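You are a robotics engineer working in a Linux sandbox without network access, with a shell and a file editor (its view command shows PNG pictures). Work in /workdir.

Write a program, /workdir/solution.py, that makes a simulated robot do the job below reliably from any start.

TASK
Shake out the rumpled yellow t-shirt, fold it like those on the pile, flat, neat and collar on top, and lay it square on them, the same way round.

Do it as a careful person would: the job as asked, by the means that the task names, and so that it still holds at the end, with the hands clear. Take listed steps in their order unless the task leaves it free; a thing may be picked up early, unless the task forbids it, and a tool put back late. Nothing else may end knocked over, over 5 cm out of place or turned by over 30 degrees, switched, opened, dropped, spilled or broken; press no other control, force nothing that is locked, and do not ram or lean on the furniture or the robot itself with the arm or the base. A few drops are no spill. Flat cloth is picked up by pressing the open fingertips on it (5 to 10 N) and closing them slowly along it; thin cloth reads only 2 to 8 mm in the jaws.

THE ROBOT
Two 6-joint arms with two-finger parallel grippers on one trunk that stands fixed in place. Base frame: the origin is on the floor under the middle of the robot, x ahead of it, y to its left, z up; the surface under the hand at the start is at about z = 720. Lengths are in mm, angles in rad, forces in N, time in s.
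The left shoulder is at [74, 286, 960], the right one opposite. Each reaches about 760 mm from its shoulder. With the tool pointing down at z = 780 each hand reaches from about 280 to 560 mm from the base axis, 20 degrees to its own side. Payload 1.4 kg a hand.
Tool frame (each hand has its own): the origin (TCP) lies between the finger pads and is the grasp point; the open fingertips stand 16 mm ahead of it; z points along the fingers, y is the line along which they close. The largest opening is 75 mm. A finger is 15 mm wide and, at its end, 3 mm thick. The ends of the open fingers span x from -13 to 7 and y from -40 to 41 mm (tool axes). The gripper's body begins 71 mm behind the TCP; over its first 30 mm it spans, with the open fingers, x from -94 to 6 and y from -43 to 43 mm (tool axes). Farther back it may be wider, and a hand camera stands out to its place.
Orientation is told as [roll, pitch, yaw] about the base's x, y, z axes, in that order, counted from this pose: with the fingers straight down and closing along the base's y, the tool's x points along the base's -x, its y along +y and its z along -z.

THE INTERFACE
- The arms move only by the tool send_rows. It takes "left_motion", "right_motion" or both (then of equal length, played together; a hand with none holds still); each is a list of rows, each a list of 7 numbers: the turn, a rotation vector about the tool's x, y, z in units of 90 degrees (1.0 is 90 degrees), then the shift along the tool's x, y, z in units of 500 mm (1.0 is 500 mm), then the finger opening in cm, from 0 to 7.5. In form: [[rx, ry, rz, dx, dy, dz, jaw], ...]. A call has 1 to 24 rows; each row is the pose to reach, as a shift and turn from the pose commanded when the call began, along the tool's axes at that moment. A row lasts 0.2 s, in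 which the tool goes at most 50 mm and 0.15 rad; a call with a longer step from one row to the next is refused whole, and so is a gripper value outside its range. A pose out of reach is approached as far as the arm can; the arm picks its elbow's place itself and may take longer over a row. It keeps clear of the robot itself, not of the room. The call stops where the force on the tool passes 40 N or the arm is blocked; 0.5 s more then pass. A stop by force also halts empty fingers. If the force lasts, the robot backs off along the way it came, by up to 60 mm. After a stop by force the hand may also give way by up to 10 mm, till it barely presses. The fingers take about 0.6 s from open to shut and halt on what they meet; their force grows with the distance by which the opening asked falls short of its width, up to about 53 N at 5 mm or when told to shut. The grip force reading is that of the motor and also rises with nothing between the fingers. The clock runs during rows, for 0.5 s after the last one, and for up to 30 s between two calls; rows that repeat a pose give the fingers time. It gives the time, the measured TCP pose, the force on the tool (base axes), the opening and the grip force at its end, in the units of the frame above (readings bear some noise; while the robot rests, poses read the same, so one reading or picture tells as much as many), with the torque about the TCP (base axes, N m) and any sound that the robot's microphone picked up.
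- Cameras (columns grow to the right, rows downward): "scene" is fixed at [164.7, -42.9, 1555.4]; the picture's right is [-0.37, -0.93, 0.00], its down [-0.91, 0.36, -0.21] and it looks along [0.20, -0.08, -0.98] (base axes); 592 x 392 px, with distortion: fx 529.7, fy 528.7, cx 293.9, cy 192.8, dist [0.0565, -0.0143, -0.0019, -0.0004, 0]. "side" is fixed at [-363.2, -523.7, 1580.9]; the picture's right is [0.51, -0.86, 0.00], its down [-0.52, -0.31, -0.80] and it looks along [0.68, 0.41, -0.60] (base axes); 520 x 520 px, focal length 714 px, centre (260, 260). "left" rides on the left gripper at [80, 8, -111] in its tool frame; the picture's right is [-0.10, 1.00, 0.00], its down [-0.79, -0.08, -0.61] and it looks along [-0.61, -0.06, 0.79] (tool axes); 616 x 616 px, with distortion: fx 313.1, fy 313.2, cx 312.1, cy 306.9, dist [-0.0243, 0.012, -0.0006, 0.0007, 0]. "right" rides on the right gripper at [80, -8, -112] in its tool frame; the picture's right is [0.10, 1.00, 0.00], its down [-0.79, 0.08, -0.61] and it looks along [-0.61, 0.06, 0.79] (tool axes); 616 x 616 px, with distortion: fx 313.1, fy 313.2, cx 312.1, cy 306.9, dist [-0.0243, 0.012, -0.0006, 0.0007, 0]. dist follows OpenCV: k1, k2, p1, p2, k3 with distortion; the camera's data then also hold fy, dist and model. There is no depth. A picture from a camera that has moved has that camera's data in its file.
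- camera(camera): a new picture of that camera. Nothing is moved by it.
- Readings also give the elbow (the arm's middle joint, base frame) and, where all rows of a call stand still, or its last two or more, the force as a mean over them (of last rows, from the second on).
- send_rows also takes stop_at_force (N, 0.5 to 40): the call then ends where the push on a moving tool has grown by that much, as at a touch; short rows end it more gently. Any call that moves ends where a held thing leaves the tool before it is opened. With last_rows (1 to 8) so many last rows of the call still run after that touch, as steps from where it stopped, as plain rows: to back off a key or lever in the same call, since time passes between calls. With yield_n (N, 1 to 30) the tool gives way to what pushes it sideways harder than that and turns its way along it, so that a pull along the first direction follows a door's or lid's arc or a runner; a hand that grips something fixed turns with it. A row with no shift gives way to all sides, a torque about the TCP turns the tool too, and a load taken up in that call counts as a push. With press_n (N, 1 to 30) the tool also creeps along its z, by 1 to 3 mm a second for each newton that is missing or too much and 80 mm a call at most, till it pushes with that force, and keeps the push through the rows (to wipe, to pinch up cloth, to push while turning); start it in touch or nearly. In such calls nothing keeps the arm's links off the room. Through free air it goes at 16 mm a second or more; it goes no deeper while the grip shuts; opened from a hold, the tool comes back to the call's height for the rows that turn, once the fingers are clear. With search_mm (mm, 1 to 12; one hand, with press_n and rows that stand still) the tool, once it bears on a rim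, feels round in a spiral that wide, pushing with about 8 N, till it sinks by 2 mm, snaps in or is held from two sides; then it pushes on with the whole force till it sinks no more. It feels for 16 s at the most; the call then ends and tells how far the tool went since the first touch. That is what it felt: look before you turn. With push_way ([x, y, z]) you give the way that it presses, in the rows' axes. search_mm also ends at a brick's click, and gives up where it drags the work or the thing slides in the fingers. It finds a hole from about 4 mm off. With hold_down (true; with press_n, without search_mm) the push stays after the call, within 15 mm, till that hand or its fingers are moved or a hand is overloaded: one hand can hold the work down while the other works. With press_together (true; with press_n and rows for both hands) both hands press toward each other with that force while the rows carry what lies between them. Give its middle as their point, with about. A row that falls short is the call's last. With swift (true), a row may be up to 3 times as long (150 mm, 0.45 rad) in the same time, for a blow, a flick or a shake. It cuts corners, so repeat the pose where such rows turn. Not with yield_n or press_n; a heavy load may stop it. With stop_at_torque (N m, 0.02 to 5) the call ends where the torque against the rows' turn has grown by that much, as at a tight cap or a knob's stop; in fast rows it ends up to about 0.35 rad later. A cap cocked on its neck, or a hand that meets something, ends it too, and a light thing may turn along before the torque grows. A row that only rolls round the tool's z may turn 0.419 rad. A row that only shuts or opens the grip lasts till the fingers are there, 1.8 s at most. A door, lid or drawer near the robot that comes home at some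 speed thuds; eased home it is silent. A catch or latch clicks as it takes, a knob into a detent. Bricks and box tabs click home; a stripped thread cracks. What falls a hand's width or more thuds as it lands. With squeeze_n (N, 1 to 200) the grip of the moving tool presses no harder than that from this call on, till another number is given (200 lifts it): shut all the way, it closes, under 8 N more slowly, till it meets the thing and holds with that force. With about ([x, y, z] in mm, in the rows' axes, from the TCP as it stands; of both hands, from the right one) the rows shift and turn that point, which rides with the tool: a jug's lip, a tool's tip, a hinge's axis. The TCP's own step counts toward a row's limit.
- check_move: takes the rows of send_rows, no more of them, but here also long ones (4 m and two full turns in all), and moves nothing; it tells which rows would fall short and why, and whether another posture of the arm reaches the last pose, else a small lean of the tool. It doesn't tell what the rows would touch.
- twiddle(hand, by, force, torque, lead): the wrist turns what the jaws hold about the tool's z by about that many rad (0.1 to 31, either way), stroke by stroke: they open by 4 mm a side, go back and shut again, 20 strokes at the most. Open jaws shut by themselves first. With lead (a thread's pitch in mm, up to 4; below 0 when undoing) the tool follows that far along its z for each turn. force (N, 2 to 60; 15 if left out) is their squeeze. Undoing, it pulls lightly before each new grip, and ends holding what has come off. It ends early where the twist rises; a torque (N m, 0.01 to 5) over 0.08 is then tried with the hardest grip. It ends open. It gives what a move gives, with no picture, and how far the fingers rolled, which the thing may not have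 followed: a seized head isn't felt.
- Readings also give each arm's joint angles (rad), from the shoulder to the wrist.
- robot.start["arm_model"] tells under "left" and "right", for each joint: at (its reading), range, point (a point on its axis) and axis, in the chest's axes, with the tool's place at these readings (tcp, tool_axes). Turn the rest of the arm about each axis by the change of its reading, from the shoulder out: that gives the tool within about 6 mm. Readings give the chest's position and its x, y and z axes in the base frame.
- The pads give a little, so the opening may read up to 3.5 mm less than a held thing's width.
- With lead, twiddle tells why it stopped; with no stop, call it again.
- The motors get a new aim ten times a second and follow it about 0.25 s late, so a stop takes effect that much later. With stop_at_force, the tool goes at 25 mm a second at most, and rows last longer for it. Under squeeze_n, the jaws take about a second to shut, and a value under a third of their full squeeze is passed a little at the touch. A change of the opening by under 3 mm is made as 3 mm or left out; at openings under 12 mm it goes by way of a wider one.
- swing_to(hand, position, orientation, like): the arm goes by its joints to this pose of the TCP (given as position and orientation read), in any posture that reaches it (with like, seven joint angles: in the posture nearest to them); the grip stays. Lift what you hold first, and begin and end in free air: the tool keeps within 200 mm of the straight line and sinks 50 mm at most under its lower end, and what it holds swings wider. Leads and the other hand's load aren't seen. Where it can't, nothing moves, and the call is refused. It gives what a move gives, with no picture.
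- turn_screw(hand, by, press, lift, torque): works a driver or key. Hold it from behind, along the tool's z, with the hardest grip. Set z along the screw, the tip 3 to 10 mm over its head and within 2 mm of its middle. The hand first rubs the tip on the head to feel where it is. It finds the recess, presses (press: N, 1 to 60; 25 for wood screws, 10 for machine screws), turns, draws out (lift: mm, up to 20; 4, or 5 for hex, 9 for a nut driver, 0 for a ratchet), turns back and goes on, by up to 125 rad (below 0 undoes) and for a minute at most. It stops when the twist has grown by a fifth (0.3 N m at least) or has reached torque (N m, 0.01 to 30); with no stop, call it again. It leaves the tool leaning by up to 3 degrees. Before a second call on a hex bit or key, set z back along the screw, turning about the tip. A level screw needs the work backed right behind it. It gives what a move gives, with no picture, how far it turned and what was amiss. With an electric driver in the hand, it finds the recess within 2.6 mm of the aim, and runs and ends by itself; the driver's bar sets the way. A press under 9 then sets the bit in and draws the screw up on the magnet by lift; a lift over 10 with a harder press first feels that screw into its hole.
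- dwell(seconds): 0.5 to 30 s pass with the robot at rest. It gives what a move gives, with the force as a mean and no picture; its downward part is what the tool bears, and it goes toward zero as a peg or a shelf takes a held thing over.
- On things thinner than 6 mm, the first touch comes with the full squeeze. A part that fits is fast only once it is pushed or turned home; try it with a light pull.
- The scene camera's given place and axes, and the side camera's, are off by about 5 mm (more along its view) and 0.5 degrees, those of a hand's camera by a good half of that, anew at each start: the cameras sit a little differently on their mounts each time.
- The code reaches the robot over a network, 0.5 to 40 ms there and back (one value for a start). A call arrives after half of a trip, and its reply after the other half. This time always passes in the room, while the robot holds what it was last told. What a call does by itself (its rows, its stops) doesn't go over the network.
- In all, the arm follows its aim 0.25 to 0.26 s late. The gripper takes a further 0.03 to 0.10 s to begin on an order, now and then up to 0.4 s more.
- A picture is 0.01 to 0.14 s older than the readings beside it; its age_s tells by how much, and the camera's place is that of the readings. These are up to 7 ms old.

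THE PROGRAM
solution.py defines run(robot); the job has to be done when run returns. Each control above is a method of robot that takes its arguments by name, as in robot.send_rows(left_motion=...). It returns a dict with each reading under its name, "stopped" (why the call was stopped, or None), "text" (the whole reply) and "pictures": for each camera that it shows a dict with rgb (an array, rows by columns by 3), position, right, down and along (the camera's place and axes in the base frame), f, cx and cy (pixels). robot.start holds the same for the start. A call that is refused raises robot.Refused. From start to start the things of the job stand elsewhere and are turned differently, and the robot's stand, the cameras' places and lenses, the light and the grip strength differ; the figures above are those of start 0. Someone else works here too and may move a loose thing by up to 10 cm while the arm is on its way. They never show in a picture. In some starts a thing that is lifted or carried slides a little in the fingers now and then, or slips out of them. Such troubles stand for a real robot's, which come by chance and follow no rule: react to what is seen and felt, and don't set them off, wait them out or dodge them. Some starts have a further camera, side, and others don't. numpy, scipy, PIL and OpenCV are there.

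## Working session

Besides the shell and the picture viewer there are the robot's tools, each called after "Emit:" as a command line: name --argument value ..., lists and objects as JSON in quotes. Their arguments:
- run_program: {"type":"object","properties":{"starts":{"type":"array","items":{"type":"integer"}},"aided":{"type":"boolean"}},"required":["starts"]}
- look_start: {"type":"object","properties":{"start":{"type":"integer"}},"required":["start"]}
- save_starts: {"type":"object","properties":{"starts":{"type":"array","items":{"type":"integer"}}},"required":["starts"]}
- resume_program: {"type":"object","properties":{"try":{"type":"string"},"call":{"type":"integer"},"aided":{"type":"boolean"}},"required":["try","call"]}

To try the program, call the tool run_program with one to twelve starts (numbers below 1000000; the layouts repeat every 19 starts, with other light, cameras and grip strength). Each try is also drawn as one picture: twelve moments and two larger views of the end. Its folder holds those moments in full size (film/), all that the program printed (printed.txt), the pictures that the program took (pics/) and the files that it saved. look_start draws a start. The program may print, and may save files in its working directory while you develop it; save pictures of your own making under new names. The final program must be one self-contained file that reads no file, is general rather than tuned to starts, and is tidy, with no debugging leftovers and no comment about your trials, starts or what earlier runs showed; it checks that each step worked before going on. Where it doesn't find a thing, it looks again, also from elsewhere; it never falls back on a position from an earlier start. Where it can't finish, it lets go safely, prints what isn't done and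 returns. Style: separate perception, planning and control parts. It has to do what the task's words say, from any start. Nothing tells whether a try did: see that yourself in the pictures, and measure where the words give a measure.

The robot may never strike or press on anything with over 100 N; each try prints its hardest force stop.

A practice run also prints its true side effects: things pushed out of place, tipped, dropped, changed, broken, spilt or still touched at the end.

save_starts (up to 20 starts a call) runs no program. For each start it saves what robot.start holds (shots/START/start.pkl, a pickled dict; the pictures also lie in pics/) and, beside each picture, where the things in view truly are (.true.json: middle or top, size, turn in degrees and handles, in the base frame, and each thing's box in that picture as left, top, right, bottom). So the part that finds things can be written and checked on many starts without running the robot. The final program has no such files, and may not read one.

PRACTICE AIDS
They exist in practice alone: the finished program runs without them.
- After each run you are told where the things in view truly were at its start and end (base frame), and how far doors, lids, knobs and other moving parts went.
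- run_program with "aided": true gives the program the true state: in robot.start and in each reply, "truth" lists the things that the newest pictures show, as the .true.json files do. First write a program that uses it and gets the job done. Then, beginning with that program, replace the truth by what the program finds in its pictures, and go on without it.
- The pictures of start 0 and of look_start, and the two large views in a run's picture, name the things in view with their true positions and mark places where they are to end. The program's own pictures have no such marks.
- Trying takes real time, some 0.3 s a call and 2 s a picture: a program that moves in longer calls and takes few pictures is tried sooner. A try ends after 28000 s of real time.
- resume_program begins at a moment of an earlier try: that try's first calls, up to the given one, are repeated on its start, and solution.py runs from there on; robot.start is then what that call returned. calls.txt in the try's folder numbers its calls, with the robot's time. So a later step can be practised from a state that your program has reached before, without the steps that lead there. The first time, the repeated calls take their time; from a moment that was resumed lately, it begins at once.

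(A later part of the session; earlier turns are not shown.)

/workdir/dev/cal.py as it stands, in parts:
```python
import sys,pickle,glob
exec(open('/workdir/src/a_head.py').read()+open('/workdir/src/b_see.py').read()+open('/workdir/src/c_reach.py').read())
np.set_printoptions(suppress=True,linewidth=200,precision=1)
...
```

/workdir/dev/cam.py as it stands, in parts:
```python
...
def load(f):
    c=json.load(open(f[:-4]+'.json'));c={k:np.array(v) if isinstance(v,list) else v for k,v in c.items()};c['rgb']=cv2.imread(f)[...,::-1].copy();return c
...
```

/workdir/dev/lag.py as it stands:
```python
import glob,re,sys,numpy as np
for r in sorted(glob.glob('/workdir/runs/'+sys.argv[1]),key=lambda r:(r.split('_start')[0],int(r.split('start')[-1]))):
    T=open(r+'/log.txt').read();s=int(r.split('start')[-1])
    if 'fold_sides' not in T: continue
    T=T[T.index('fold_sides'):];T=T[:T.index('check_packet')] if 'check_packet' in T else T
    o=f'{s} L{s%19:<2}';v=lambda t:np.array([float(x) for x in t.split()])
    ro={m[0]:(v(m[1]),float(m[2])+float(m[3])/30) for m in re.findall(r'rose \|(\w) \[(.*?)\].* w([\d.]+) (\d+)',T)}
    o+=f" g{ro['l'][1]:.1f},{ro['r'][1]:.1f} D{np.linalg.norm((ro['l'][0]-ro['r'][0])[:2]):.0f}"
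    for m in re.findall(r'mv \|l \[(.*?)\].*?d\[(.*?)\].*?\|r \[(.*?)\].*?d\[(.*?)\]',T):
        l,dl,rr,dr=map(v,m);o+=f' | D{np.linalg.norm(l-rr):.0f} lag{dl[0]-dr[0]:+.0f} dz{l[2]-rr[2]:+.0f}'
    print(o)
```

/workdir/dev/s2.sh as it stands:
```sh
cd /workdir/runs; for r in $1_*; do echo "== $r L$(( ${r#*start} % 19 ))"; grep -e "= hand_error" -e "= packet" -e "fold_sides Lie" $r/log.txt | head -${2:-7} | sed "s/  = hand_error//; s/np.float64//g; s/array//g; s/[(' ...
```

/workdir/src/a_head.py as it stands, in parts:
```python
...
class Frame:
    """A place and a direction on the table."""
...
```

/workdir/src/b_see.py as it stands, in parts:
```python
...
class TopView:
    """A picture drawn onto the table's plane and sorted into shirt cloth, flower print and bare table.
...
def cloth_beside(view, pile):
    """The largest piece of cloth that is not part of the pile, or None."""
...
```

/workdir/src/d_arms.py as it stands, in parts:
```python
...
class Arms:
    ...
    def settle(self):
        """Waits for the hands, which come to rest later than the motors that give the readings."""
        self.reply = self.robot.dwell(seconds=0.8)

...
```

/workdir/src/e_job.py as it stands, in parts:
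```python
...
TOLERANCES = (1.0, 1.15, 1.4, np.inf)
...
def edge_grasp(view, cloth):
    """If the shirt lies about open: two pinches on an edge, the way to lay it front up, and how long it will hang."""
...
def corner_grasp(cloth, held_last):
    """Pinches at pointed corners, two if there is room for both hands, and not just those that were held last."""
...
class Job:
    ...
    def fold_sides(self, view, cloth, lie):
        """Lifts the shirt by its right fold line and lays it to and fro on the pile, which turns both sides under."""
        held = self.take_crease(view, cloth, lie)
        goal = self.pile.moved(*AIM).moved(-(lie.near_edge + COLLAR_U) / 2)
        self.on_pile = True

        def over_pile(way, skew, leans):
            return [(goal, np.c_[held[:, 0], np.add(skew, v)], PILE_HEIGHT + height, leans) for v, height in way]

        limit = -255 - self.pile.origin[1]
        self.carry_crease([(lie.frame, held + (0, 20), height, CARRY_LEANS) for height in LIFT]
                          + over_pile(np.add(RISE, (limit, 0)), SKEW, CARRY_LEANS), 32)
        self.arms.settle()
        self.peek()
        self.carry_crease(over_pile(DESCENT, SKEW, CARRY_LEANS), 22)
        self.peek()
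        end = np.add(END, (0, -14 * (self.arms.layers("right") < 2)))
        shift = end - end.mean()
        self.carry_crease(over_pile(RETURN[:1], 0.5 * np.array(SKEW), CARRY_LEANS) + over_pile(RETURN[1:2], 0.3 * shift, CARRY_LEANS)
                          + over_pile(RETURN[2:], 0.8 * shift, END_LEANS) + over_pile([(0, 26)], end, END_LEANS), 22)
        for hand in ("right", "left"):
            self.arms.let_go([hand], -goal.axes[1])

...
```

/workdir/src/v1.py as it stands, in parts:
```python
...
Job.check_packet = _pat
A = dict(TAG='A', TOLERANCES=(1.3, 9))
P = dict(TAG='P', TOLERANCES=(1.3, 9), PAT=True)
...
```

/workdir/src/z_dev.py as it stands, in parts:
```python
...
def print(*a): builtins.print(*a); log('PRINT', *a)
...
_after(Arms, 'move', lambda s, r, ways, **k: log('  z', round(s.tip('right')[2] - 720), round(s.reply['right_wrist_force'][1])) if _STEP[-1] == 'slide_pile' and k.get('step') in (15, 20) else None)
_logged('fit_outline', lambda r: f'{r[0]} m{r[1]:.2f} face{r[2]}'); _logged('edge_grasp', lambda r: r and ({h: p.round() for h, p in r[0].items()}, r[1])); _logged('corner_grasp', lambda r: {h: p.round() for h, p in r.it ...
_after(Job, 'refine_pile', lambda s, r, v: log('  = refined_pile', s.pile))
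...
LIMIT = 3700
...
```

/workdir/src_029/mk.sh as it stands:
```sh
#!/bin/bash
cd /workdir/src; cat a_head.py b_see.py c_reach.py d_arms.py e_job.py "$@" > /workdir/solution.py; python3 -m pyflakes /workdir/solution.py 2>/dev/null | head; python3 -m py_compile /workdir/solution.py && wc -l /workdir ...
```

```bash
cd /workdir/src; python3 - <<'E'
def sub(f,a,b):
    t=open(f).read(); assert t.count(a)==1,(f,a,t.count(a)); open(f,'w').write(t.replace(a,b))
sub('e_job.py','''        for hand in ("right", "left"):
            self.arms.let_go''','''        self.arms.settle()
        for hand in ("right", "left"):
            self.arms.let_go''')
t=open('v1.py').read()
t=t[:t.index("A = dict")]+'''A = dict(TAG='A', TOLERANCES=(99, 99))
H = dict(TAG='H', TOLERANCES=(99, 99), LIMIT=1800)
R = dict(TAG='R', TOLERANCES=(0, 99))
VARS = {**{s: A for s in range(380, 398)}, **{s: H for s in (398, 417)}, 1: globals()[__import__('os').environ.get('V', 'A')]}
'''
open('v1.py','w').write(t)
E
sed -i "s/_logged('edge_grasp', lambda r: r and ({h: p.round() for h, p in r\[0\].items()}, r\[1\]))/_logged('edge_grasp', lambda r: r and ({h: p.round() for h, p in r[0].items()}, r[1:]))/" z_dev.py
bash mk.sh z_dev.py v1.py; V=R timeout 500 python3 fake.py "((190,-10,-2),(371,-388,0))" | tail -8; tail -3 /tmp/fk_start1/log.txt | cut -c1-150; cat > /workdir/dev/sp.py <<'E'
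import sys,glob,time
G={};exec(open('/workdir/src/a_head.py').read()+''.join(open('/workdir/src/'+f).read() for f in('b_see.py','c_reach.py','d_arms.py','e_job.py')),G);globals().update(G)
from cam import load
for s,idx in ((322,(1,16,18,20,22)),(304,(9,11,13,15))):
    fs=sorted(glob.glob(f'/workdir/runs/031_start{s}/pics/*scene.png'))
    for i in range(1,len(fs),2) if s==304 else (1,15,17,19,21,23):
        if i>=len(fs): continue
        v=TopView(load(fs[i]));c=cloth_beside(v,Frame(371,-388 if s==322 else -488,0));t=time.time()
        if c is None: continue
        g=edge_grasp(v,c);print(s,i,g and ({h:p.round() for h,p in g[0].items()},g[1:]) or {h:p.round() for h,p in corner_grasp(c,[]).items()},round(time.time()-t,1))
E
cd /workdir/dev; python3 sp.py | sed 's/array//g'
```

```text
1126 /workdir/solution.py
Fold 1 is not quite neat: bulges
Fold 2 is not quite neat: bulges
F(378,-389,0.0) 271.9000000000001
= fit_pile F(376,-389,0.2) m0.001 s0.38
PIC 234 scene end
PIC 235 side end
322 1 {'left': ([200.,  99.])} 0.1
322 15 {'left': ([224.,  73.])} 0.1
322 17 ({'left': ([282., 186.]), 'right': ([534.,  76.])}, [1, 310]) 0.8
322 19 ({'left': ([386., 138.]), 'right': ([ 372., -200.])}, [-1, 310]) 0.9
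322 21 ({'left': ([ 236., -170.]), 'right': ([ 502., -154.])}, [-1, 420]) 0.8
322 23 ({'left': ([ 412., -176.]), 'right': ([ 638., -176.])}, [-1, 420]) 0.9
304 1 ({'left': ([588.,  50.]), 'right': ([ 578., -200.])}, [1, 420]) 0.8
304 3 {'left': ([404., 248.]), 'right': ([ 343., -126.])} 0.1
304 5 {'left': ([410., 242.]), 'right': ([ 451., -276.])} 0.7
304 7 {'left': ([ 278., -129.]), 'right': ([ 454., -274.])} 0.0
304 9 {'left': ([ 277., -130.]), 'right': ([ 468., -299.])} 0.1
304 11 {'left': ([660., 151.]), 'right': ([500.,  -2.])} 0.1
304 13 {'left': ([249., 104.]), 'right': ([522., -25.])} 0.1
304 15 {'left': ([389.,  37.]), 'right': ([ 420., -352.])} 0.1
304 17 {'left': ([279., 149.]), 'right': ([ 243., -289.])} 0.2
304 19 ({'left': ([510., -86.]), 'right': ([ 264., -154.])}, [1, 420]) 0.8
304 21 ({'left': ([298.,  78.]), 'right': ([ 296., -182.])}, [-1, 420]) 0.8
304 23 ({'left': ([562.,  80.]), 'right': ([ 542., -170.])}, [1, 420]) 0.9
304 25 ({'left': ([270.,  72.]), 'right': ([ 306., -186.])}, [-1, 420]) 0.8
```

Emit:
run_program --starts '[390,386,388,395,397,383,380,391,385,393,398,417]' --aided true

```text
start 390: the program ran to its end; ended at 172 s after 118 calls; force stops 0; side effects: none; picture: runs/034_start390/film.png
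truly, at the start (base frame, mm): yellow t-shirt middle [401.0, 25.0, 722.0], its own corners (two of the hem, then the upper outer ends) [[159.0, 177.0, 722.0], [181.0, -156.0, 722.0], [532.0, -219.0, 723.0], [499.0, 284.0, 723.0]], the middle of its top edge [604.0, 38.0, 722.0], 100% lying open; folded yellow t-shirt middle [371.0, -388.0, 751.0], turned -89.0 degrees; folded yellow t-shirt middle [369.0, -385.0, 730.0], turned -91.0 degrees; checked tea towel middle [364.0, 460.0, 733.0], its own corners [[203.0, 354.0, 721.0], [487.0, 313.0, 721.0], [517.0, 566.0, 721.0], [240.0, 579.0, 721.0]], 48% lying open
truly, at the end (base frame, mm): yellow t-shirt middle [389.0, -383.0, 775.0], its own corners (two of the hem, then the upper outer ends) [[479.0, -380.0, 765.0], [451.0, -446.0, 766.0], [405.0, -355.0, 776.0], [466.0, -369.0, 762.0]], the middle of its top edge [498.0, -369.0, 763.0], 26% lying open; folded yellow t-shirt middle [393.0, -384.0, 751.0], turned -89.0 degrees; checked tea towel middle [364.0, 460.0, 733.0], its own corners [[203.0, 354.0, 721.0], [487.0, 313.0, 721.0], [517.0, 566.0, 721.0], [240.0, 579.0, 721.0]], 48% lying open; folded yellow t-shirt middle [392.0, -383.0, 730.0], turned -89.0 degrees

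start 386: the program ran to its end; ended at 181 s after 121 calls; force stops 0; side effects: none; picture: runs/034_start386/film.png
truly, at the start (base frame, mm): yellow t-shirt middle [396.0, 24.0, 722.0], its own corners (two of the hem, then the upper outer ends) [[161.0, 185.0, 722.0], [169.0, -148.0, 722.0], [517.0, -225.0, 723.0], [505.0, 279.0, 723.0]], the middle of its top edge [599.0, 29.0, 722.0], 100% lying open; folded yellow t-shirt middle [371.0, -388.0, 751.0], turned -89.0 degrees; folded yellow t-shirt middle [369.0, -385.0, 730.0], turned -91.0 degrees; checked tea towel middle [364.0, 460.0, 733.0], its own corners [[203.0, 354.0, 721.0], [487.0, 313.0, 721.0], [517.0, 566.0, 721.0], [240.0, 579.0, 721.0]], 48% lying open
truly, at the end (base frame, mm): yellow t-shirt middle [380.0, -396.0, 775.0], its own corners (two of the hem, then the upper outer ends) [[455.0, -399.0, 763.0], [459.0, -425.0, 763.0], [388.0, -364.0, 771.0], [429.0, -385.0, 763.0]], the middle of its top edge [497.0, -410.0, 763.0], 28% lying open; folded yellow t-shirt middle [411.0, -378.0, 751.0], turned -90.0 degrees; checked tea towel middle [364.0, 460.0, 733.0], its own corners [[203.0, 354.0, 721.0], [486.0, 313.0, 721.0], [517.0, 566.0, 721.0], [240.0, 579.0, 721.0]], 48% lying open; folded yellow t-shirt middle [410.0, -380.0, 730.0], turned -90.0 degrees

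start 388: the program ran to its end; ended at 197 s after 133 calls; force stops 0; side effects: none; picture: runs/034_start388/film.png
truly, at the start (base frame, mm): yellow t-shirt middle [466.0, -85.0, 722.0], its own corners (two of the hem, then the upper outer ends) [[238.0, 86.0, 722.0], [231.0, -246.0, 722.0], [575.0, -340.0, 723.0], [587.0, 164.0, 723.0]], the middle of its top edge [669.0, -90.0, 722.0], 100% lying open; folded yellow t-shirt middle [421.0, -488.0, 751.0], turned -89.0 degrees; folded yellow t-shirt middle [419.0, -485.0, 730.0], turned -91.0 degrees; checked tea towel middle [414.0, 360.0, 733.0], its own corners [[253.0, 254.0, 721.0], [537.0, 213.0, 721.0], [567.0, 466.0, 721.0], [290.0, 479.0, 721.0]], 48% lying open
truly, at the end (base frame, mm): yellow t-shirt middle [430.0, -493.0, 775.0], its own corners (two of the hem, then the upper outer ends) [[525.0, -497.0, 763.0], [497.0, -545.0, 766.0], [434.0, -461.0, 782.0], [515.0, -418.0, 763.0]], the middle of its top edge [545.0, -481.0, 768.0], 27% lying open; folded yellow t-shirt middle [435.0, -486.0, 751.0], turned -89.0 degrees; checked tea towel middle [414.0, 360.0, 733.0], its own corners [[253.0, 254.0, 721.0], [534.0, 212.0, 721.0], [567.0, 466.0, 721.0], [290.0, 479.0, 721.0]], 48% lying open; folded yellow t-shirt middle [437.0, -487.0, 730.0], turned -89.0 degrees

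start 395: the program ran to its end; ended at 166 s after 119 calls; force stops 0; side effects: none; picture: runs/034_start395/film.png
truly, at the start (base frame, mm): yellow t-shirt middle [397.0, 70.0, 722.0], its own corners (two of the hem, then the upper outer ends) [[159.0, 228.0, 722.0], [172.0, -105.0, 722.0], [521.0, -178.0, 723.0], [502.0, 327.0, 723.0]], the middle of its top edge [600.0, 78.0, 722.0], 100% lying open; folded yellow t-shirt middle [371.0, -338.0, 751.0], turned -89.0 degrees; folded yellow t-shirt middle [369.0, -335.0, 730.0], turned -91.0 degrees
truly, at the end (base frame, mm): yellow t-shirt middle [384.0, -331.0, 776.0], its own corners (two of the hem, then the upper outer ends) [[466.0, -319.0, 772.0], [462.0, -335.0, 771.0], [388.0, -305.0, 772.0], [458.0, -303.0, 763.0]], the middle of its top edge [498.0, -308.0, 762.0], 27% lying open; folded yellow t-shirt middle [384.0, -330.0, 751.0], turned -84.0 degrees; folded yellow t-shirt middle [385.0, -328.0, 730.0], turned -85.0 degrees; checked tea towel middle [364.0, 510.0, 733.0], its own corners [[203.0, 404.0, 721.0], [487.0, 363.0, 721.0], [517.0, 616.0, 721.0], [240.0, 629.0, 721.0]], 48% lying open
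Fold 1 is not quite neat: overhang

start 397: the program ran to its end; ended at 156 s after 100 calls; force stops 0; side effects: none; picture: runs/034_start397/film.png
truly, at the start (base frame, mm): yellow t-shirt middle [460.0, 110.0, 722.0], its own corners (two of the hem, then the upper outer ends) [[221.0, 266.0, 722.0], [236.0, -67.0, 722.0], [586.0, -137.0, 723.0], [563.0, 367.0, 723.0]], the middle of its top edge [663.0, 119.0, 722.0], 100% lying open; folded yellow t-shirt middle [371.0, -288.0, 751.0], turned -89.0 degrees; folded yellow t-shirt middle [369.0, -285.0, 730.0], turned -91.0 degrees
truly, at the end (base frame, mm): yellow t-shirt middle [375.0, -283.0, 775.0], its own corners (two of the hem, then the upper outer ends) [[463.0, -277.0, 763.0], [458.0, -308.0, 763.0], [381.0, -237.0, 770.0], [443.0, -286.0, 763.0]], the middle of its top edge [490.0, -277.0, 763.0], 27% lying open; folded yellow t-shirt middle [385.0, -280.0, 751.0], turned -89.0 degrees; folded yellow t-shirt middle [384.0, -281.0, 730.0], turned -90.0 degrees; checked tea towel middle [364.0, 560.0, 733.0], its own corners [[203.0, 454.0, 721.0], [487.0, 413.0, 721.0], [517.0, 666.0, 721.0], [240.0, 679.0, 721.0]], 48% lying open

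start 383: the program ran to its end; ended at 169 s after 121 calls; force stops 0; side effects: none; picture: runs/034_start383/film.png
truly, at the start (base frame, mm): yellow t-shirt middle [434.0, 25.0, 722.0], its own corners (two of the hem, then the upper outer ends) [[200.0, 187.0, 722.0], [206.0, -146.0, 722.0], [554.0, -225.0, 723.0], [544.0, 279.0, 723.0]], the middle of its top edge [637.0, 29.0, 722.0], 100% lying open; folded yellow t-shirt middle [371.0, -388.0, 751.0], turned -89.0 degrees; folded yellow t-shirt middle [369.0, -385.0, 730.0], turned -91.0 degrees; checked tea towel middle [364.0, 460.0, 733.0], its own corners [[203.0, 354.0, 721.0], [487.0, 313.0, 721.0], [517.0, 566.0, 721.0], [240.0, 579.0, 721.0]], 48% lying open
truly, at the end (base frame, mm): yellow t-shirt middle [386.0, -392.0, 775.0], its own corners (two of the hem, then the upper outer ends) [[465.0, -379.0, 763.0], [475.0, -404.0, 763.0], [384.0, -360.0, 775.0], [427.0, -376.0, 762.0]], the middle of its top edge [502.0, -377.0, 763.0], 28% lying open; folded yellow t-shirt middle [400.0, -379.0, 751.0], turned -84.0 degrees; checked tea towel middle [364.0, 460.0, 733.0], its own corners [[203.0, 354.0, 721.0], [487.0, 313.0, 721.0], [517.0, 566.0, 721.0], [240.0, 579.0, 721.0]], 48% lying open; folded yellow t-shirt middle [400.0, -376.0, 730.0], turned -85.0 degrees

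start 380: the program ran to its end; ended at 193 s after 131 calls; force stops 0; side effects: none; picture: runs/034_start380/film.png
truly, at the start (base frame, mm): yellow t-shirt middle [422.0, -74.0, 722.0], its own corners (two of the hem, then the upper outer ends) [[198.0, 102.0, 722.0], [183.0, -230.0, 722.0], [525.0, -332.0, 723.0], [548.0, 172.0, 723.0]], the middle of its top edge [625.0, -84.0, 722.0], 100% lying open; folded yellow t-shirt middle [371.0, -488.0, 751.0], turned -89.0 degrees; folded yellow t-shirt middle [369.0, -485.0, 730.0], turned -91.0 degrees; checked tea towel middle [364.0, 360.0, 733.0], its own corners [[203.0, 254.0, 721.0], [487.0, 213.0, 721.0], [517.0, 466.0, 721.0], [240.0, 479.0, 721.0]], 48% lying open
truly, at the end (base frame, mm): yellow t-shirt middle [382.0, -483.0, 775.0], its own corners (two of the hem, then the upper outer ends) [[466.0, -498.0, 769.0], [471.0, -520.0, 763.0], [382.0, -447.0, 772.0], [451.0, -452.0, 763.0]], the middle of its top edge [497.0, -481.0, 763.0], 27% lying open; folded yellow t-shirt middle [395.0, -483.0, 751.0], turned -91.0 degrees; checked tea towel middle [364.0, 360.0, 733.0], its own corners [[203.0, 254.0, 721.0], [470.0, 206.0, 721.0], [519.0, 466.0, 721.0], [240.0, 479.0, 721.0]], 48% lying open; folded yellow t-shirt middle [391.0, -486.0, 730.0], turned -91.0 degrees

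start 391: the program ran to its end; ended at 575 s after 463 calls; force stops 1, the hardest at 40 N; side effects: paint tee on the floor; picture: runs/034_start391/film.png
truly, at the start (base frame, mm): yellow t-shirt middle [554.0, -95.0, 722.0], its own corners (two of the hem, then the upper outer ends) [[325.0, 74.0, 722.0], [321.0, -259.0, 722.0], [666.0, -349.0, 723.0], [672.0, 156.0, 723.0]], the middle of its top edge [757.0, -98.0, 722.0], 100% lying open; folded yellow t-shirt middle [471.0, -488.0, 751.0], turned -89.0 degrees; folded yellow t-shirt middle [469.0, -485.0, 730.0], turned -91.0 degrees; checked tea towel middle [464.0, 360.0, 733.0], its own corners [[303.0, 254.0, 721.0], [587.0, 213.0, 721.0], [617.0, 466.0, 721.0], [340.0, 479.0, 721.0]], 48% lying open
truly, at the end (base frame, mm): yellow t-shirt middle [226.0, 38.0, 44.0], its own corners (two of the hem, then the upper outer ends) [[240.0, -78.0, 52.0], [226.0, -70.0, 16.0], [193.0, -108.0, 47.0], [147.0, 147.0, 47.0]], the middle of its top edge [196.0, 117.0, 72.0], 27% lying open; folded yellow t-shirt middle [471.0, -488.0, 751.0], turned -89.0 degrees; checked tea towel middle [464.0, 360.0, 733.0], its own corners [[303.0, 254.0, 721.0], [587.0, 213.0, 721.0], [617.0, 466.0, 721.0], [340.0, 479.0, 721.0]], 48% lying open; folded yellow t-shirt middle [469.0, -485.0, 730.0], turned -91.0 degrees
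Trouble: the arms were stopped: stopped in row 8 (right hand): the force on the tool passed its limit at 40 N (the readings are from after the stop); the commanded pose is now the measured one
Trouble: the right hand could not pinch the cloth
Trouble: the right hand could not pinch the cloth
Trouble: the right hand could not pinch the cloth
Trouble: the right hand could not pinch the cloth
Trouble: the right hand could not pinch the cloth
Trouble: the right hand could not pinch the cloth
Trouble: the left hand did not get to its place
Trouble: the left hand did not get to its place
Trouble: the left hand did not get to its place
Trouble: the left hand did not get to its place
Trouble: the left hand did not get to its place
Trouble: the left hand did not get to its place
Trouble: the left hand did not get to its place
Trouble: the left hand did not get to its place

start 385: the program ran to its end; ended at 183 s after 129 calls; force stops 0; side effects: none; picture: runs/034_start385/film.png
truly, at the start (base frame, mm): yellow t-shirt middle [435.0, -31.0, 722.0], its own corners (two of the hem, then the upper outer ends) [[215.0, 151.0, 722.0], [193.0, -182.0, 722.0], [533.0, -290.0, 723.0], [566.0, 214.0, 723.0]], the middle of its top edge [638.0, -44.0, 722.0], 100% lying open; folded yellow t-shirt middle [371.0, -438.0, 751.0], turned -89.0 degrees; folded yellow t-shirt middle [369.0, -435.0, 730.0], turned -91.0 degrees; checked tea towel middle [364.0, 410.0, 733.0], its own corners [[203.0, 304.0, 721.0], [487.0, 263.0, 721.0], [517.0, 516.0, 721.0], [240.0, 529.0, 721.0]], 48% lying open
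truly, at the end (base frame, mm): yellow t-shirt middle [387.0, -437.0, 775.0], its own corners (two of the hem, then the upper outer ends) [[477.0, -439.0, 771.0], [429.0, -488.0, 777.0], [390.0, -404.0, 772.0], [467.0, -443.0, 763.0]], the middle of its top edge [497.0, -431.0, 761.0], 27% lying open; folded yellow t-shirt middle [385.0, -432.0, 751.0], turned -89.0 degrees; checked tea towel middle [364.0, 410.0, 733.0], its own corners [[203.0, 304.0, 721.0], [486.0, 263.0, 721.0], [517.0, 516.0, 721.0], [240.0, 529.0, 721.0]], 48% lying open; folded yellow t-shirt middle [384.0, -433.0, 730.0], turned -90.0 degrees
Fold 1 is not quite neat: creases

start 393: the program ran to its end; ended at 174 s after 117 calls; force stops 0; side effects: none; picture: runs/034_start393/film.png
truly, at the start (base frame, mm): yellow t-shirt middle [415.0, 63.0, 722.0], its own corners (two of the hem, then the upper outer ends) [[182.0, 227.0, 722.0], [186.0, -106.0, 722.0], [533.0, -188.0, 723.0], [527.0, 317.0, 723.0]], the middle of its top edge [618.0, 65.0, 722.0], 100% lying open; folded yellow t-shirt middle [371.0, -338.0, 751.0], turned -89.0 degrees; folded yellow t-shirt middle [369.0, -335.0, 730.0], turned -91.0 degrees
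truly, at the end (base frame, mm): yellow t-shirt middle [377.0, -335.0, 774.0], its own corners (two of the hem, then the upper outer ends) [[458.0, -336.0, 765.0], [455.0, -345.0, 765.0], [372.0, -306.0, 770.0], [441.0, -333.0, 762.0]], the middle of its top edge [494.0, -340.0, 769.0], 28% lying open; folded yellow t-shirt middle [397.0, -328.0, 751.0], turned -90.0 degrees; checked tea towel middle [364.0, 510.0, 733.0], its own corners [[203.0, 404.0, 721.0], [487.0, 363.0, 721.0], [517.0, 616.0, 721.0], [240.0, 629.0, 721.0]], 48% lying open; folded yellow t-shirt middle [394.0, -330.0, 730.0], turned -90.0 degrees

start 398: the program ran to its end; ended at 215 s after 136 calls; force stops 0; side effects: none; picture: runs/034_start398/film.png
truly, at the start (base frame, mm): yellow t-shirt middle [302.0, 144.0, 747.0], its own corners (two of the hem, then the upper outer ends) [[294.0, 137.0, 721.0], [351.0, 153.0, 721.0], [390.0, 163.0, 722.0], [213.0, 121.0, 721.0]], the middle of its top edge [403.0, 108.0, 723.0], 24% lying open; checked tea towel middle [364.0, 460.0, 733.0], its own corners [[203.0, 354.0, 721.0], [487.0, 313.0, 721.0], [517.0, 566.0, 721.0], [240.0, 579.0, 721.0]], 48% lying open; folded yellow t-shirt middle [371.0, -388.0, 751.0], turned -89.0 degrees; folded yellow t-shirt middle [369.0, -385.0, 730.0], turned -91.0 degrees
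truly, at the end (base frame, mm): yellow t-shirt middle [467.0, 13.0, 726.0], its own corners (two of the hem, then the upper outer ends) [[253.0, 151.0, 738.0], [245.0, -137.0, 728.0], [528.0, -146.0, 721.0], [552.0, 198.0, 721.0]], the middle of its top edge [662.0, 10.0, 722.0], 88% lying open; folded yellow t-shirt middle [371.0, -388.0, 751.0], turned -89.0 degrees; checked tea towel middle [364.0, 460.0, 733.0], its own corners [[203.0, 354.0, 721.0], [487.0, 313.0, 721.0], [517.0, 566.0, 721.0], [240.0, 579.0, 721.0]], 48% lying open; folded yellow t-shirt middle [369.0, -385.0, 730.0], turned -91.0 degrees

start 417: the program ran to its end; ended at 244 s after 159 calls; force stops 0; side effects: none; picture: runs/034_start417/film.png
truly, at the start (base frame, mm): yellow t-shirt middle [302.0, 144.0, 747.0], its own corners (two of the hem, then the upper outer ends) [[294.0, 137.0, 721.0], [351.0, 153.0, 721.0], [390.0, 163.0, 722.0], [213.0, 121.0, 721.0]], the middle of its top edge [403.0, 108.0, 723.0], 24% lying open; checked tea towel middle [364.0, 460.0, 733.0], its own corners [[203.0, 354.0, 721.0], [487.0, 313.0, 721.0], [517.0, 566.0, 721.0], [240.0, 579.0, 721.0]], 48% lying open; folded yellow t-shirt middle [371.0, -388.0, 751.0], turned -89.0 degrees; folded yellow t-shirt middle [369.0, -385.0, 730.0], turned -91.0 degrees
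truly, at the end (base frame, mm): yellow t-shirt middle [388.0, 15.0, 728.0], its own corners (two of the hem, then the upper outer ends) [[255.0, -190.0, 725.0], [468.0, -174.0, 721.0], [602.0, 102.0, 722.0], [247.0, 112.0, 721.0]], the middle of its top edge [363.0, 201.0, 722.0], 76% lying open; folded yellow t-shirt middle [371.0, -388.0, 751.0], turned -89.0 degrees; checked tea towel middle [364.0, 460.0, 733.0], its own corners [[203.0, 354.0, 721.0], [487.0, 313.0, 721.0], [517.0, 566.0, 721.0], [240.0, 579.0, 721.0]], 48% lying open; folded yellow t-shirt middle [369.0, -385.0, 730.0], turned -91.0 degrees
```

```bash
cd /workdir/dev; python3 tr.py '034_*'; python3 lag.py '034_*'; bash s2.sh 034 6 | sed 's/\.,/,/g'; python3 st.py '034_start[34][19][78]' 8 230 N; cp ../m1.png ../m2.png; python3 pk.py '034_*' 5 330
```

```text
380 L0  A  H yaw-0 hem -42,-31 v+20 e214 | c[-13,0] z803 neck[102,3] [[70,-15],[76,-37],[-14,36],[55,31]]
383 L3  A  H yaw-1 hem -41,-28 v+14 e210 | c[-14,-11] z806 neck[102,-8] [[65,-5],[72,-32],[-14,21],[28,2]]
385 L5  A  H yaw-1 hem -30,-71 v+20 e207 | c[1,-4] z801 neck[112,2] [[92,-7],[43,-55],[6,29],[82,-11]]
386 L6  A  H yaw-1 hem -34,-27 v+12 e214 | c[-30,-14] z806 neck[85,-30] [[44,-19],[48,-45],[-22,16],[18,-5]]
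388 L8  A  H yaw+0 hem -45,-54 v+27 e207 | c[-5,-3] z799 neck[109,7] [[89,-8],[61,-56],[-1,29],[81,71]]
390 L10 A  H yaw+1 hem -23,-49 v+18 e215 | c[-3,3] z800 neck[105,12] [[86,2],[57,-63],[14,29],[74,13]]
391 L11 A 
393 L13 A  H yaw-2 hem -40,-32 v+10 e212 | c[-21,-7] z805 neck[95,-11] [[60,-8],[57,-17],[-25,23],[44,-4]]
395 L15 A  H yaw+2 hem -43,-34 v+13 e208 | c[0,-1] z799 neck[114,13] [[82,4],[77,-11],[6,25],[76,21]]
397 L17 A  H yaw-2 hem -35,-34 v+12 e210 | c[-10,-2] z808 neck[105,2] [[78,2],[73,-29],[-3,44],[58,-6]]
398 L18 H 
417 L18 H 
380 L0  g7.1,6.8 D149 | D146 lag+20 dz+3 | D151 lag+14 dz+0 | D153 lag+11 dz+1
383 L3  g7.4,6.3 D144 | D137 lag+23 dz-5 | D141 lag+19 dz+0 | D144 lag+16 dz+0
385 L5  g6.9,6.9 D141 | D146 lag+15 dz-3 | D145 lag+14 dz-5 | D149 lag+10 dz-5
386 L6  g7.2,4.0 D147 | D133 lag+30 dz-2 | D146 lag+16 dz-1 | D139 lag+21 dz-2
388 L8  g6.7,7.3 D142 | D138 lag+20 dz+4 | D139 lag+19 dz-1 | D146 lag+13 dz+8
390 L10 g6.6,5.8 D146 | D150 lag+14 dz+11 | D144 lag+18 dz+2 | D154 lag+9 dz+14
393 L13 g7.3,6.9 D144 | D140 lag+21 dz+3 | D147 lag+14 dz+0 | D147 lag+15 dz+1
395 L15 g6.1,6.3 D143 | D156 lag+9 dz+3 | D151 lag+12 dz-1 | D155 lag+8 dz+0
397 L17 g7.4,6.7 D143 | D138 lag+23 dz+3 | D140 lag+19 dz+0 | D146 lag+14 dz+0
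== 034_start380 L0
 [-6, 1], 0.2, [-1.6, 0.4]; [-8, -4], 4.8, [-0.1, 1.1]; Lie1 F41,56,1.4 e213 m0.009 fl[308 -5] ; [-4, 2], 4.2, [0.3, 1.5]; [-1, 5], -0.6, [0.1, 2.5];= packet F363,-194,1.4 {over: 0.31, some: 0.84, coll: 0.68, bulg: -0.19, crea: 0.43};
== 034_start383 L3
 [5, 0], 2.3, [1 , -0.1]; [2, 5], -2.9, [-1.3, -2 ]; Lie1 F43,106,-1.1 e211 m0.009 fl[307 -4] ; [1, 7], -2.9, [-2.9, -1.3]; [-7, 4], 2.1, [-1.1, 2 ];= packet F380,-175,0.2 {over: 0.13, some: 0.67, coll: 0.38, bulg: -0.03, crea: 0.72};
== 034_start385 L5
 [15, 5], 1.3, [-0.3, 1.5]; [11, 6], -2.4, [2.2, -2.7]; Lie1 F40,110,-1.6 e208 m0.009 fl[307 -6] ; [10, 21], -2.7, [0.2, 0.5]; [6, 8], 0.8, [-2.2, 2.8];= packet F376,-154,0.5 {over: 0.9, some: 0.95, coll: 0.49, bulg: 0.13, crea: 1.18};
== 034_start386 L6
 [0, -1], -4.1, [-1.6, -1.2]; [2, -6], 1.2, [-4.8, 2.1]; Lie1 F40,115,-1.6 e215 m0.009 fl[308 -6] ; [-3, -4], 0.5, [-5.6, 4.2]; [-7, 8], -3.9, [-2.7, -1 ];= packet F363,-184,-3.1 {over: 0.29, some: 0.55, coll: 0.6, bulg: 0.52, crea: 0.55};
== 034_start388 L8
 [-2, 4], 1.8, [0.2, -2.3]; [2, 11], 0.5, [4.9, -3.6]; Lie1 F46,55,0.1 e207 m0.009 fl[308 -6] ; [-4, 20], 0.4, [0.9, -2.7]; [-5, 6], 0.5, [-0.1, 2.8];= packet F413,-211,0.8 {over: 0.1, some: 0.5, coll: 0.55, bulg: 0.4, crea: 0.84};
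== 034_start390 L10
 [-5, -2], -3.2, [-0.5, -0.3]; [2, 19], 1.7, [7.7, -3 ]; Lie1 F41,94,1.6 e215 m0.007 fl[307 -5] ; [10, 28], 1.4, [6.8, -3.5]; [0, 8], -3.9, [-1.3, 1.4];= packet F384,-165,-0.3 {over: -0.09, some: 0.5, coll: 0.61, bulg: 0.22, crea: 0.54};
== 034_start391 L11
 [-9, -5], -7.4, [-0.4, -0.1]; [3, 4], 5.1, [1.2, -0.9]; [8, 7], 4.6, [1.5, 0.8]; [-2, 1], -6.9, [-0.9, -1.3]; [5, -1], -7.2, [0.3, -2.7]; [9, -1], 5.8, [1.2, -3.1];
== 034_start393 L13
 [5, 1], -4.7, [-2.2, 1.2]; [8, 6], -2.9, [-1.1, -3 ]; Lie1 F42,112,-1.6 e209 m0.011 fl[307 -4] ; [5, 11], -3.1, [-4.2, -1.1]; [5, 7], -4.7, [-2.7, 1.3];= packet F373,-163,-1.3 {over: 0.42, some: 0.68, coll: 0.3, bulg: 0.26, crea: 0.97};
== 034_start395 L15
 [11, -16], 1.8, [2.9, 4.6]; [3, 8], -0.6, [3.6, -0.5]; Lie1 F47,95,1.2 e209 m0.001 fl[307 -2] ; [1, 19], -1.1, [2.4, -2.2]; [3, -17], 0.6, [4 , 6.4];= packet F411,-154,3.6 {over: 1.76, some: 1.13, coll: 0.5, bulg: -0.45, crea: 0.4};
== 034_start397 L17
 [10, 5], 1.0, [-1.5, 0.4]; [-2, 1], -1.5, [4.6, -2.4]; Lie1 F40,111,-1.1 e210 m0.006 fl[309 -6] ; [5, 16], -0.8, [-0.6, -1.6]; [-1, 11], 0.4, [-3.2, 2.3];= packet F369,-157,0.4 {over: -0.03, some: 0.55, coll: 0.61, bulg: 0.35, crea: 0.57};
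== 034_start398 L18
 [-1, -2], 0.8, [-0.3, -1.5]; [9, -5], 1.9, [4.3, -0.2]; [8, 6], 1.7, [-3 , 8.4]; [-1, -7], 1.7, [-0.7, -0.8]; [12, -3], 3.6, [-0.8, 2.4]; [9, -0], 1.6, [2.8, 0.8];
== 034_start417 L18
 [-13, 12], -0.1, [0.1, -0.1]; [-9, 7], 1.0, [1.2, 0.3]; [-4, 3], 2.0, [-1.6, 7.5]; [-7, 5], 1.3, [1.6, -0.3]; [-6, -2], 4.7, [-1.4, 3 ]; [-5, 4], 0.9, [2.9, 0.6];
```

View /workdir/m1.png

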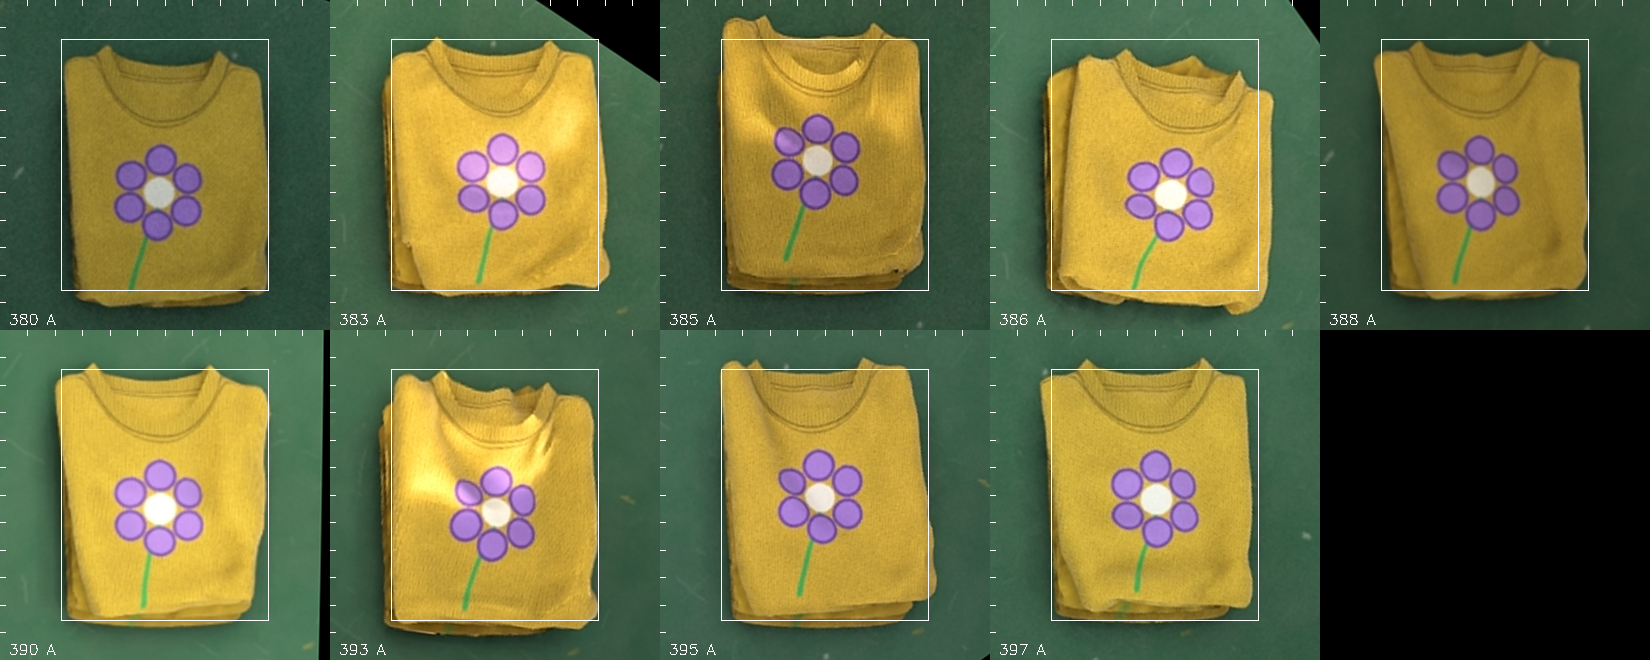

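View /workdir/m2.png

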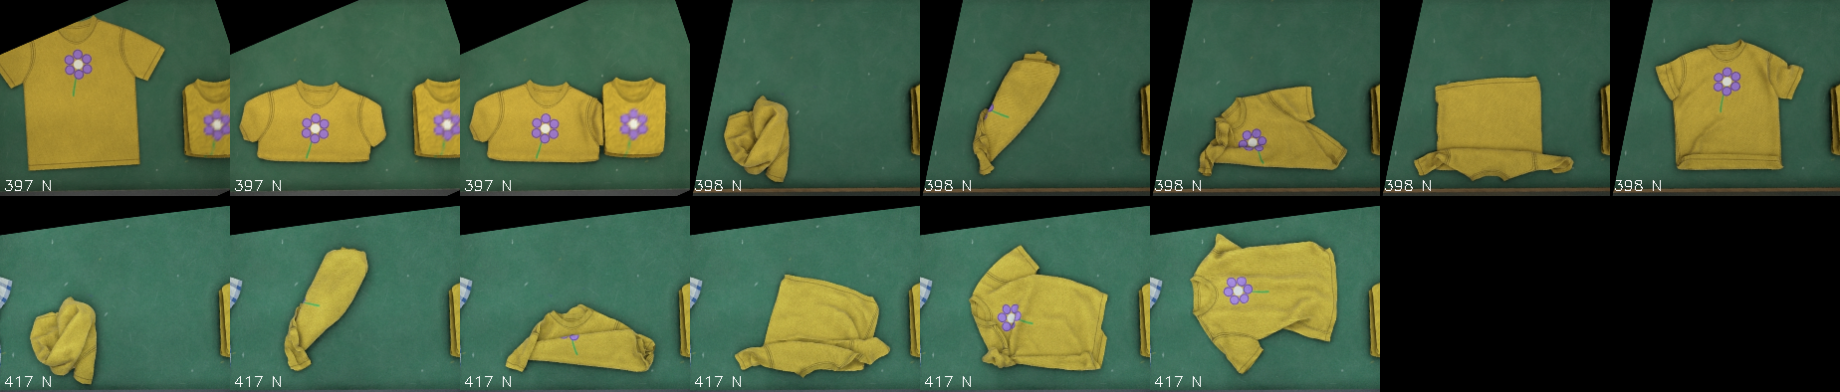

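```bash
cd /workdir/runs; sed -n 4,60p 034_start391/log.txt | grep -v "^PIC.*spread" | cut -c1-260 | head -60
```

```text
= fit_pile F(533,-192,-13.5) m0.081 s0.72
= fit_pile F(457,-473,9.2) m0.025 s0.85
> 4 see_shirt real 8
PIC 5 scene see_shirt [[554,-95,722],728,[[325,74,722],[321,-259,722],[666,-349,723],[672,156,723]],[757,-98,722]] [[471,-488,751],-89] [[469,-485,730],-91]
= read_lie Lie0 F(326,-96,-0.8) e0 m0.000 fl[305 -0]
> 5 shake_and_halve Lie0 F(326,-96,-0.8) e0 m0.000 fl[305 -0] real 9
PIC 8 right shake_and_halve [[554,-95,722],728,[[325,74,722],[321,-259,722],[666,-349,723],[672,156,723]],[757,-98,722]] [[471,-488,751],-89] [[469,-485,730],-91]
= hand_error (array([-9., -5]), np.float64(-7.4), array([-0.4, -0.1]))
PIC 12 left shake_and_halve [[554,-95,722],728,[[325,74,722],[321,-259,722],[666,-349,723],[672,156,723]],[757,-98,722]] [[471,-488,751],-89] [[469,-485,730],-91]
= hand_error (array([3., 4]), np.float64(5.1), array([1.2, -0.9]))
PIC 13 scene shake_and_halve [[554,-95,722],728,[[325,74,722],[321,-259,722],[666,-349,723],[672,156,723]],[757,-98,722]] [[471,-488,751],-89] [[469,-485,730],-91]
= has_moved False
[17] t=24 press |l [539 43 723] y-91 l[2 15] d[2 -1 -1] F[-2 3 7] w45.1 0
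[19] t=30 rose |l [543 41 725] y-91 l[2 15] d[6 -3 0] F[-3 1 1] w3.6 10
[22] t=37 press |r [542 -241 722] y89 l[0 0] d[2 -0 -2] F[-2 2 5] w44.9 0
[24] t=40 rose |r [541 -242 728] y89 l[0 0] d[1 -2 0] F[-3 0 -1] w2.9 60
! 25 [1 -2 1] [-2 -0 -2] stopped in row 8 (right hand): the force on the tool passed its limit at 40 N (the readings are from after the stop); the commanded pose is now the measured one
FAILED shake_and_halve the arms were stopped: stopped in row 8 (right hand): the force on the tool passed its limit at 40 N (the readings are from after the stop); the commanded pose is now the measured one
PRINT Trouble: the arms were stopped: stopped in row 8 (right hand): the force on the tool passed its limit at 40 N (the readings are from after the stop); the commanded pose is now the measured one
> 32 see_shirt real 458
PIC 33 scene see_shirt [[501,-92,741],795,[[489,68,721],[511,-241,722],[497,-276,721],[483,88,721]],[552,-107,722]] [[471,-488,751],-89] [[469,-485,730],-91]
= read_lie None
> 33 spread real 460
= edge_grasp None
= corner_grasp {'left': array([487., 70]), 'right': array([534., -264])}
= hand_error (array([8., 7]), np.float64(4.6), array([1.5, 0.8]))
= hand_error (array([-2., 1]), np.float64(-6.9), array([-0.9, -1.3]))
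= has_moved False
[45] t=69 press |r [538 -265 724] y34 l[-0 -0] d[4 -1 -6] F[-2 -1 7] w40.0 0
[47] t=72 rose |r [537 -265 725] y34 l[-0 -0] d[2 -1 -0] F[2 1 -0] w2.9 60
[51] t=78 press |l [487 72 726] y-26 l[-0 0] d[1 2 -4] F[-4 2 8] w39.9 0
[53] t=81 rose |l [486 69 729] y-26 l[-0 0] d[-1 -1 -0] F[-3 2 2] w4.1 60
> 53 hang_and_lay -1 420 real 733
[54] t=82 mv |l [486 71 853] y-26 l[-4 4] d[-1 0 -6] F[4 -2 1] w4.1 60 |r [535 -266 852] y34 l[-4 -0] d[0 -2 -3] F[-2 -1 -1] w2.9 60
[55] t=85 mv |l [431 118 1143] y-30 l[-32 16] d[1 -1 -7] F[-2 0 -4] w4.1 60 |r [431 -217 1147] y30 l[-34 -10] d[1 2 -3] F[-1 -0 -2] w2.9 60
[56] t=85 mv |l [431 118 1143] y-30 l[-32 16] d[1 -1 -7] F[0 -0 -1] w4.1 60 |r [431 -217 1147] y30 l[-34 -10] d[1 2 -3] F[0 0 -1] w2.9 60
[57] t=86 mv |l [430 131 1145] y-30 l[-32 14] d[0 -4 -5] F[2 -2 1] w4.1 60 |r [431 -231 1150] y30 l[-34 -10] d[1 4 0] F[1 2 0] w2.9 60
[58] t=87 mv |l [431 140 1145] y-30 l[-32 12] d[1 -10 -5] F[-1 -2 -0] w4.1 60 |r [430 -241 1148] y30 l[-34 -8] d[0 10 -2] F[-0 3 0] w2.9 60
[59] t=88 mv |l [430 149 1147] y-30 l[-30 16] d[0 -18 -3] F[2 -5 2] w4.1 60 |r [431 -248 1150] y30 l[-34 -8] d[1 19 -0] F[0 4 1] w2.9 60
[60] t=91 mv |l [636 142 1145] y-30 l[-58 18] d[-4 -8 -5] F[-5 -0 -4] w4.1 60 |r [635 -239 1150] y30 l[-60 -8] d[-5 11 -0] F[-4 0 -3] w2.9 61
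[61] t=95 mv |l [241 142 742] y-30 l[12 -6] d[6 -8 -0] F[-1 -2 -0] w4.1 60 |r [245 -245 743] y30 l[6 -0] d[10 5 1] F[-0 1 0] w2.9 60
> 63 see_shirt real 998
PIC 64 scene see_shirt [[306,-28,721],749,[[441,150,722],[504,-146,724],[237,-256,665],[246,153,720]],[341,-70,726]] [[471,-488,751],-89] [[469,-485,730],-91]
= read_lie None
> 64 spread real 999
= edge_grasp None
= corner_grasp {'left': array([442., 138]), 'right': array([234., -266])}
= hand_error (array([5., -1]), np.float64(-7.2), array([0.3, -2.7]))
= hand_error (array([9., -1]), np.float64(5.8), array([1.2, -3.1]))
= has_moved False
[76] t=113 press |l [442 141 721] y-44 l[-0 0] d[-0 3 -9] F[-3 -0 8] w40.5 0
```

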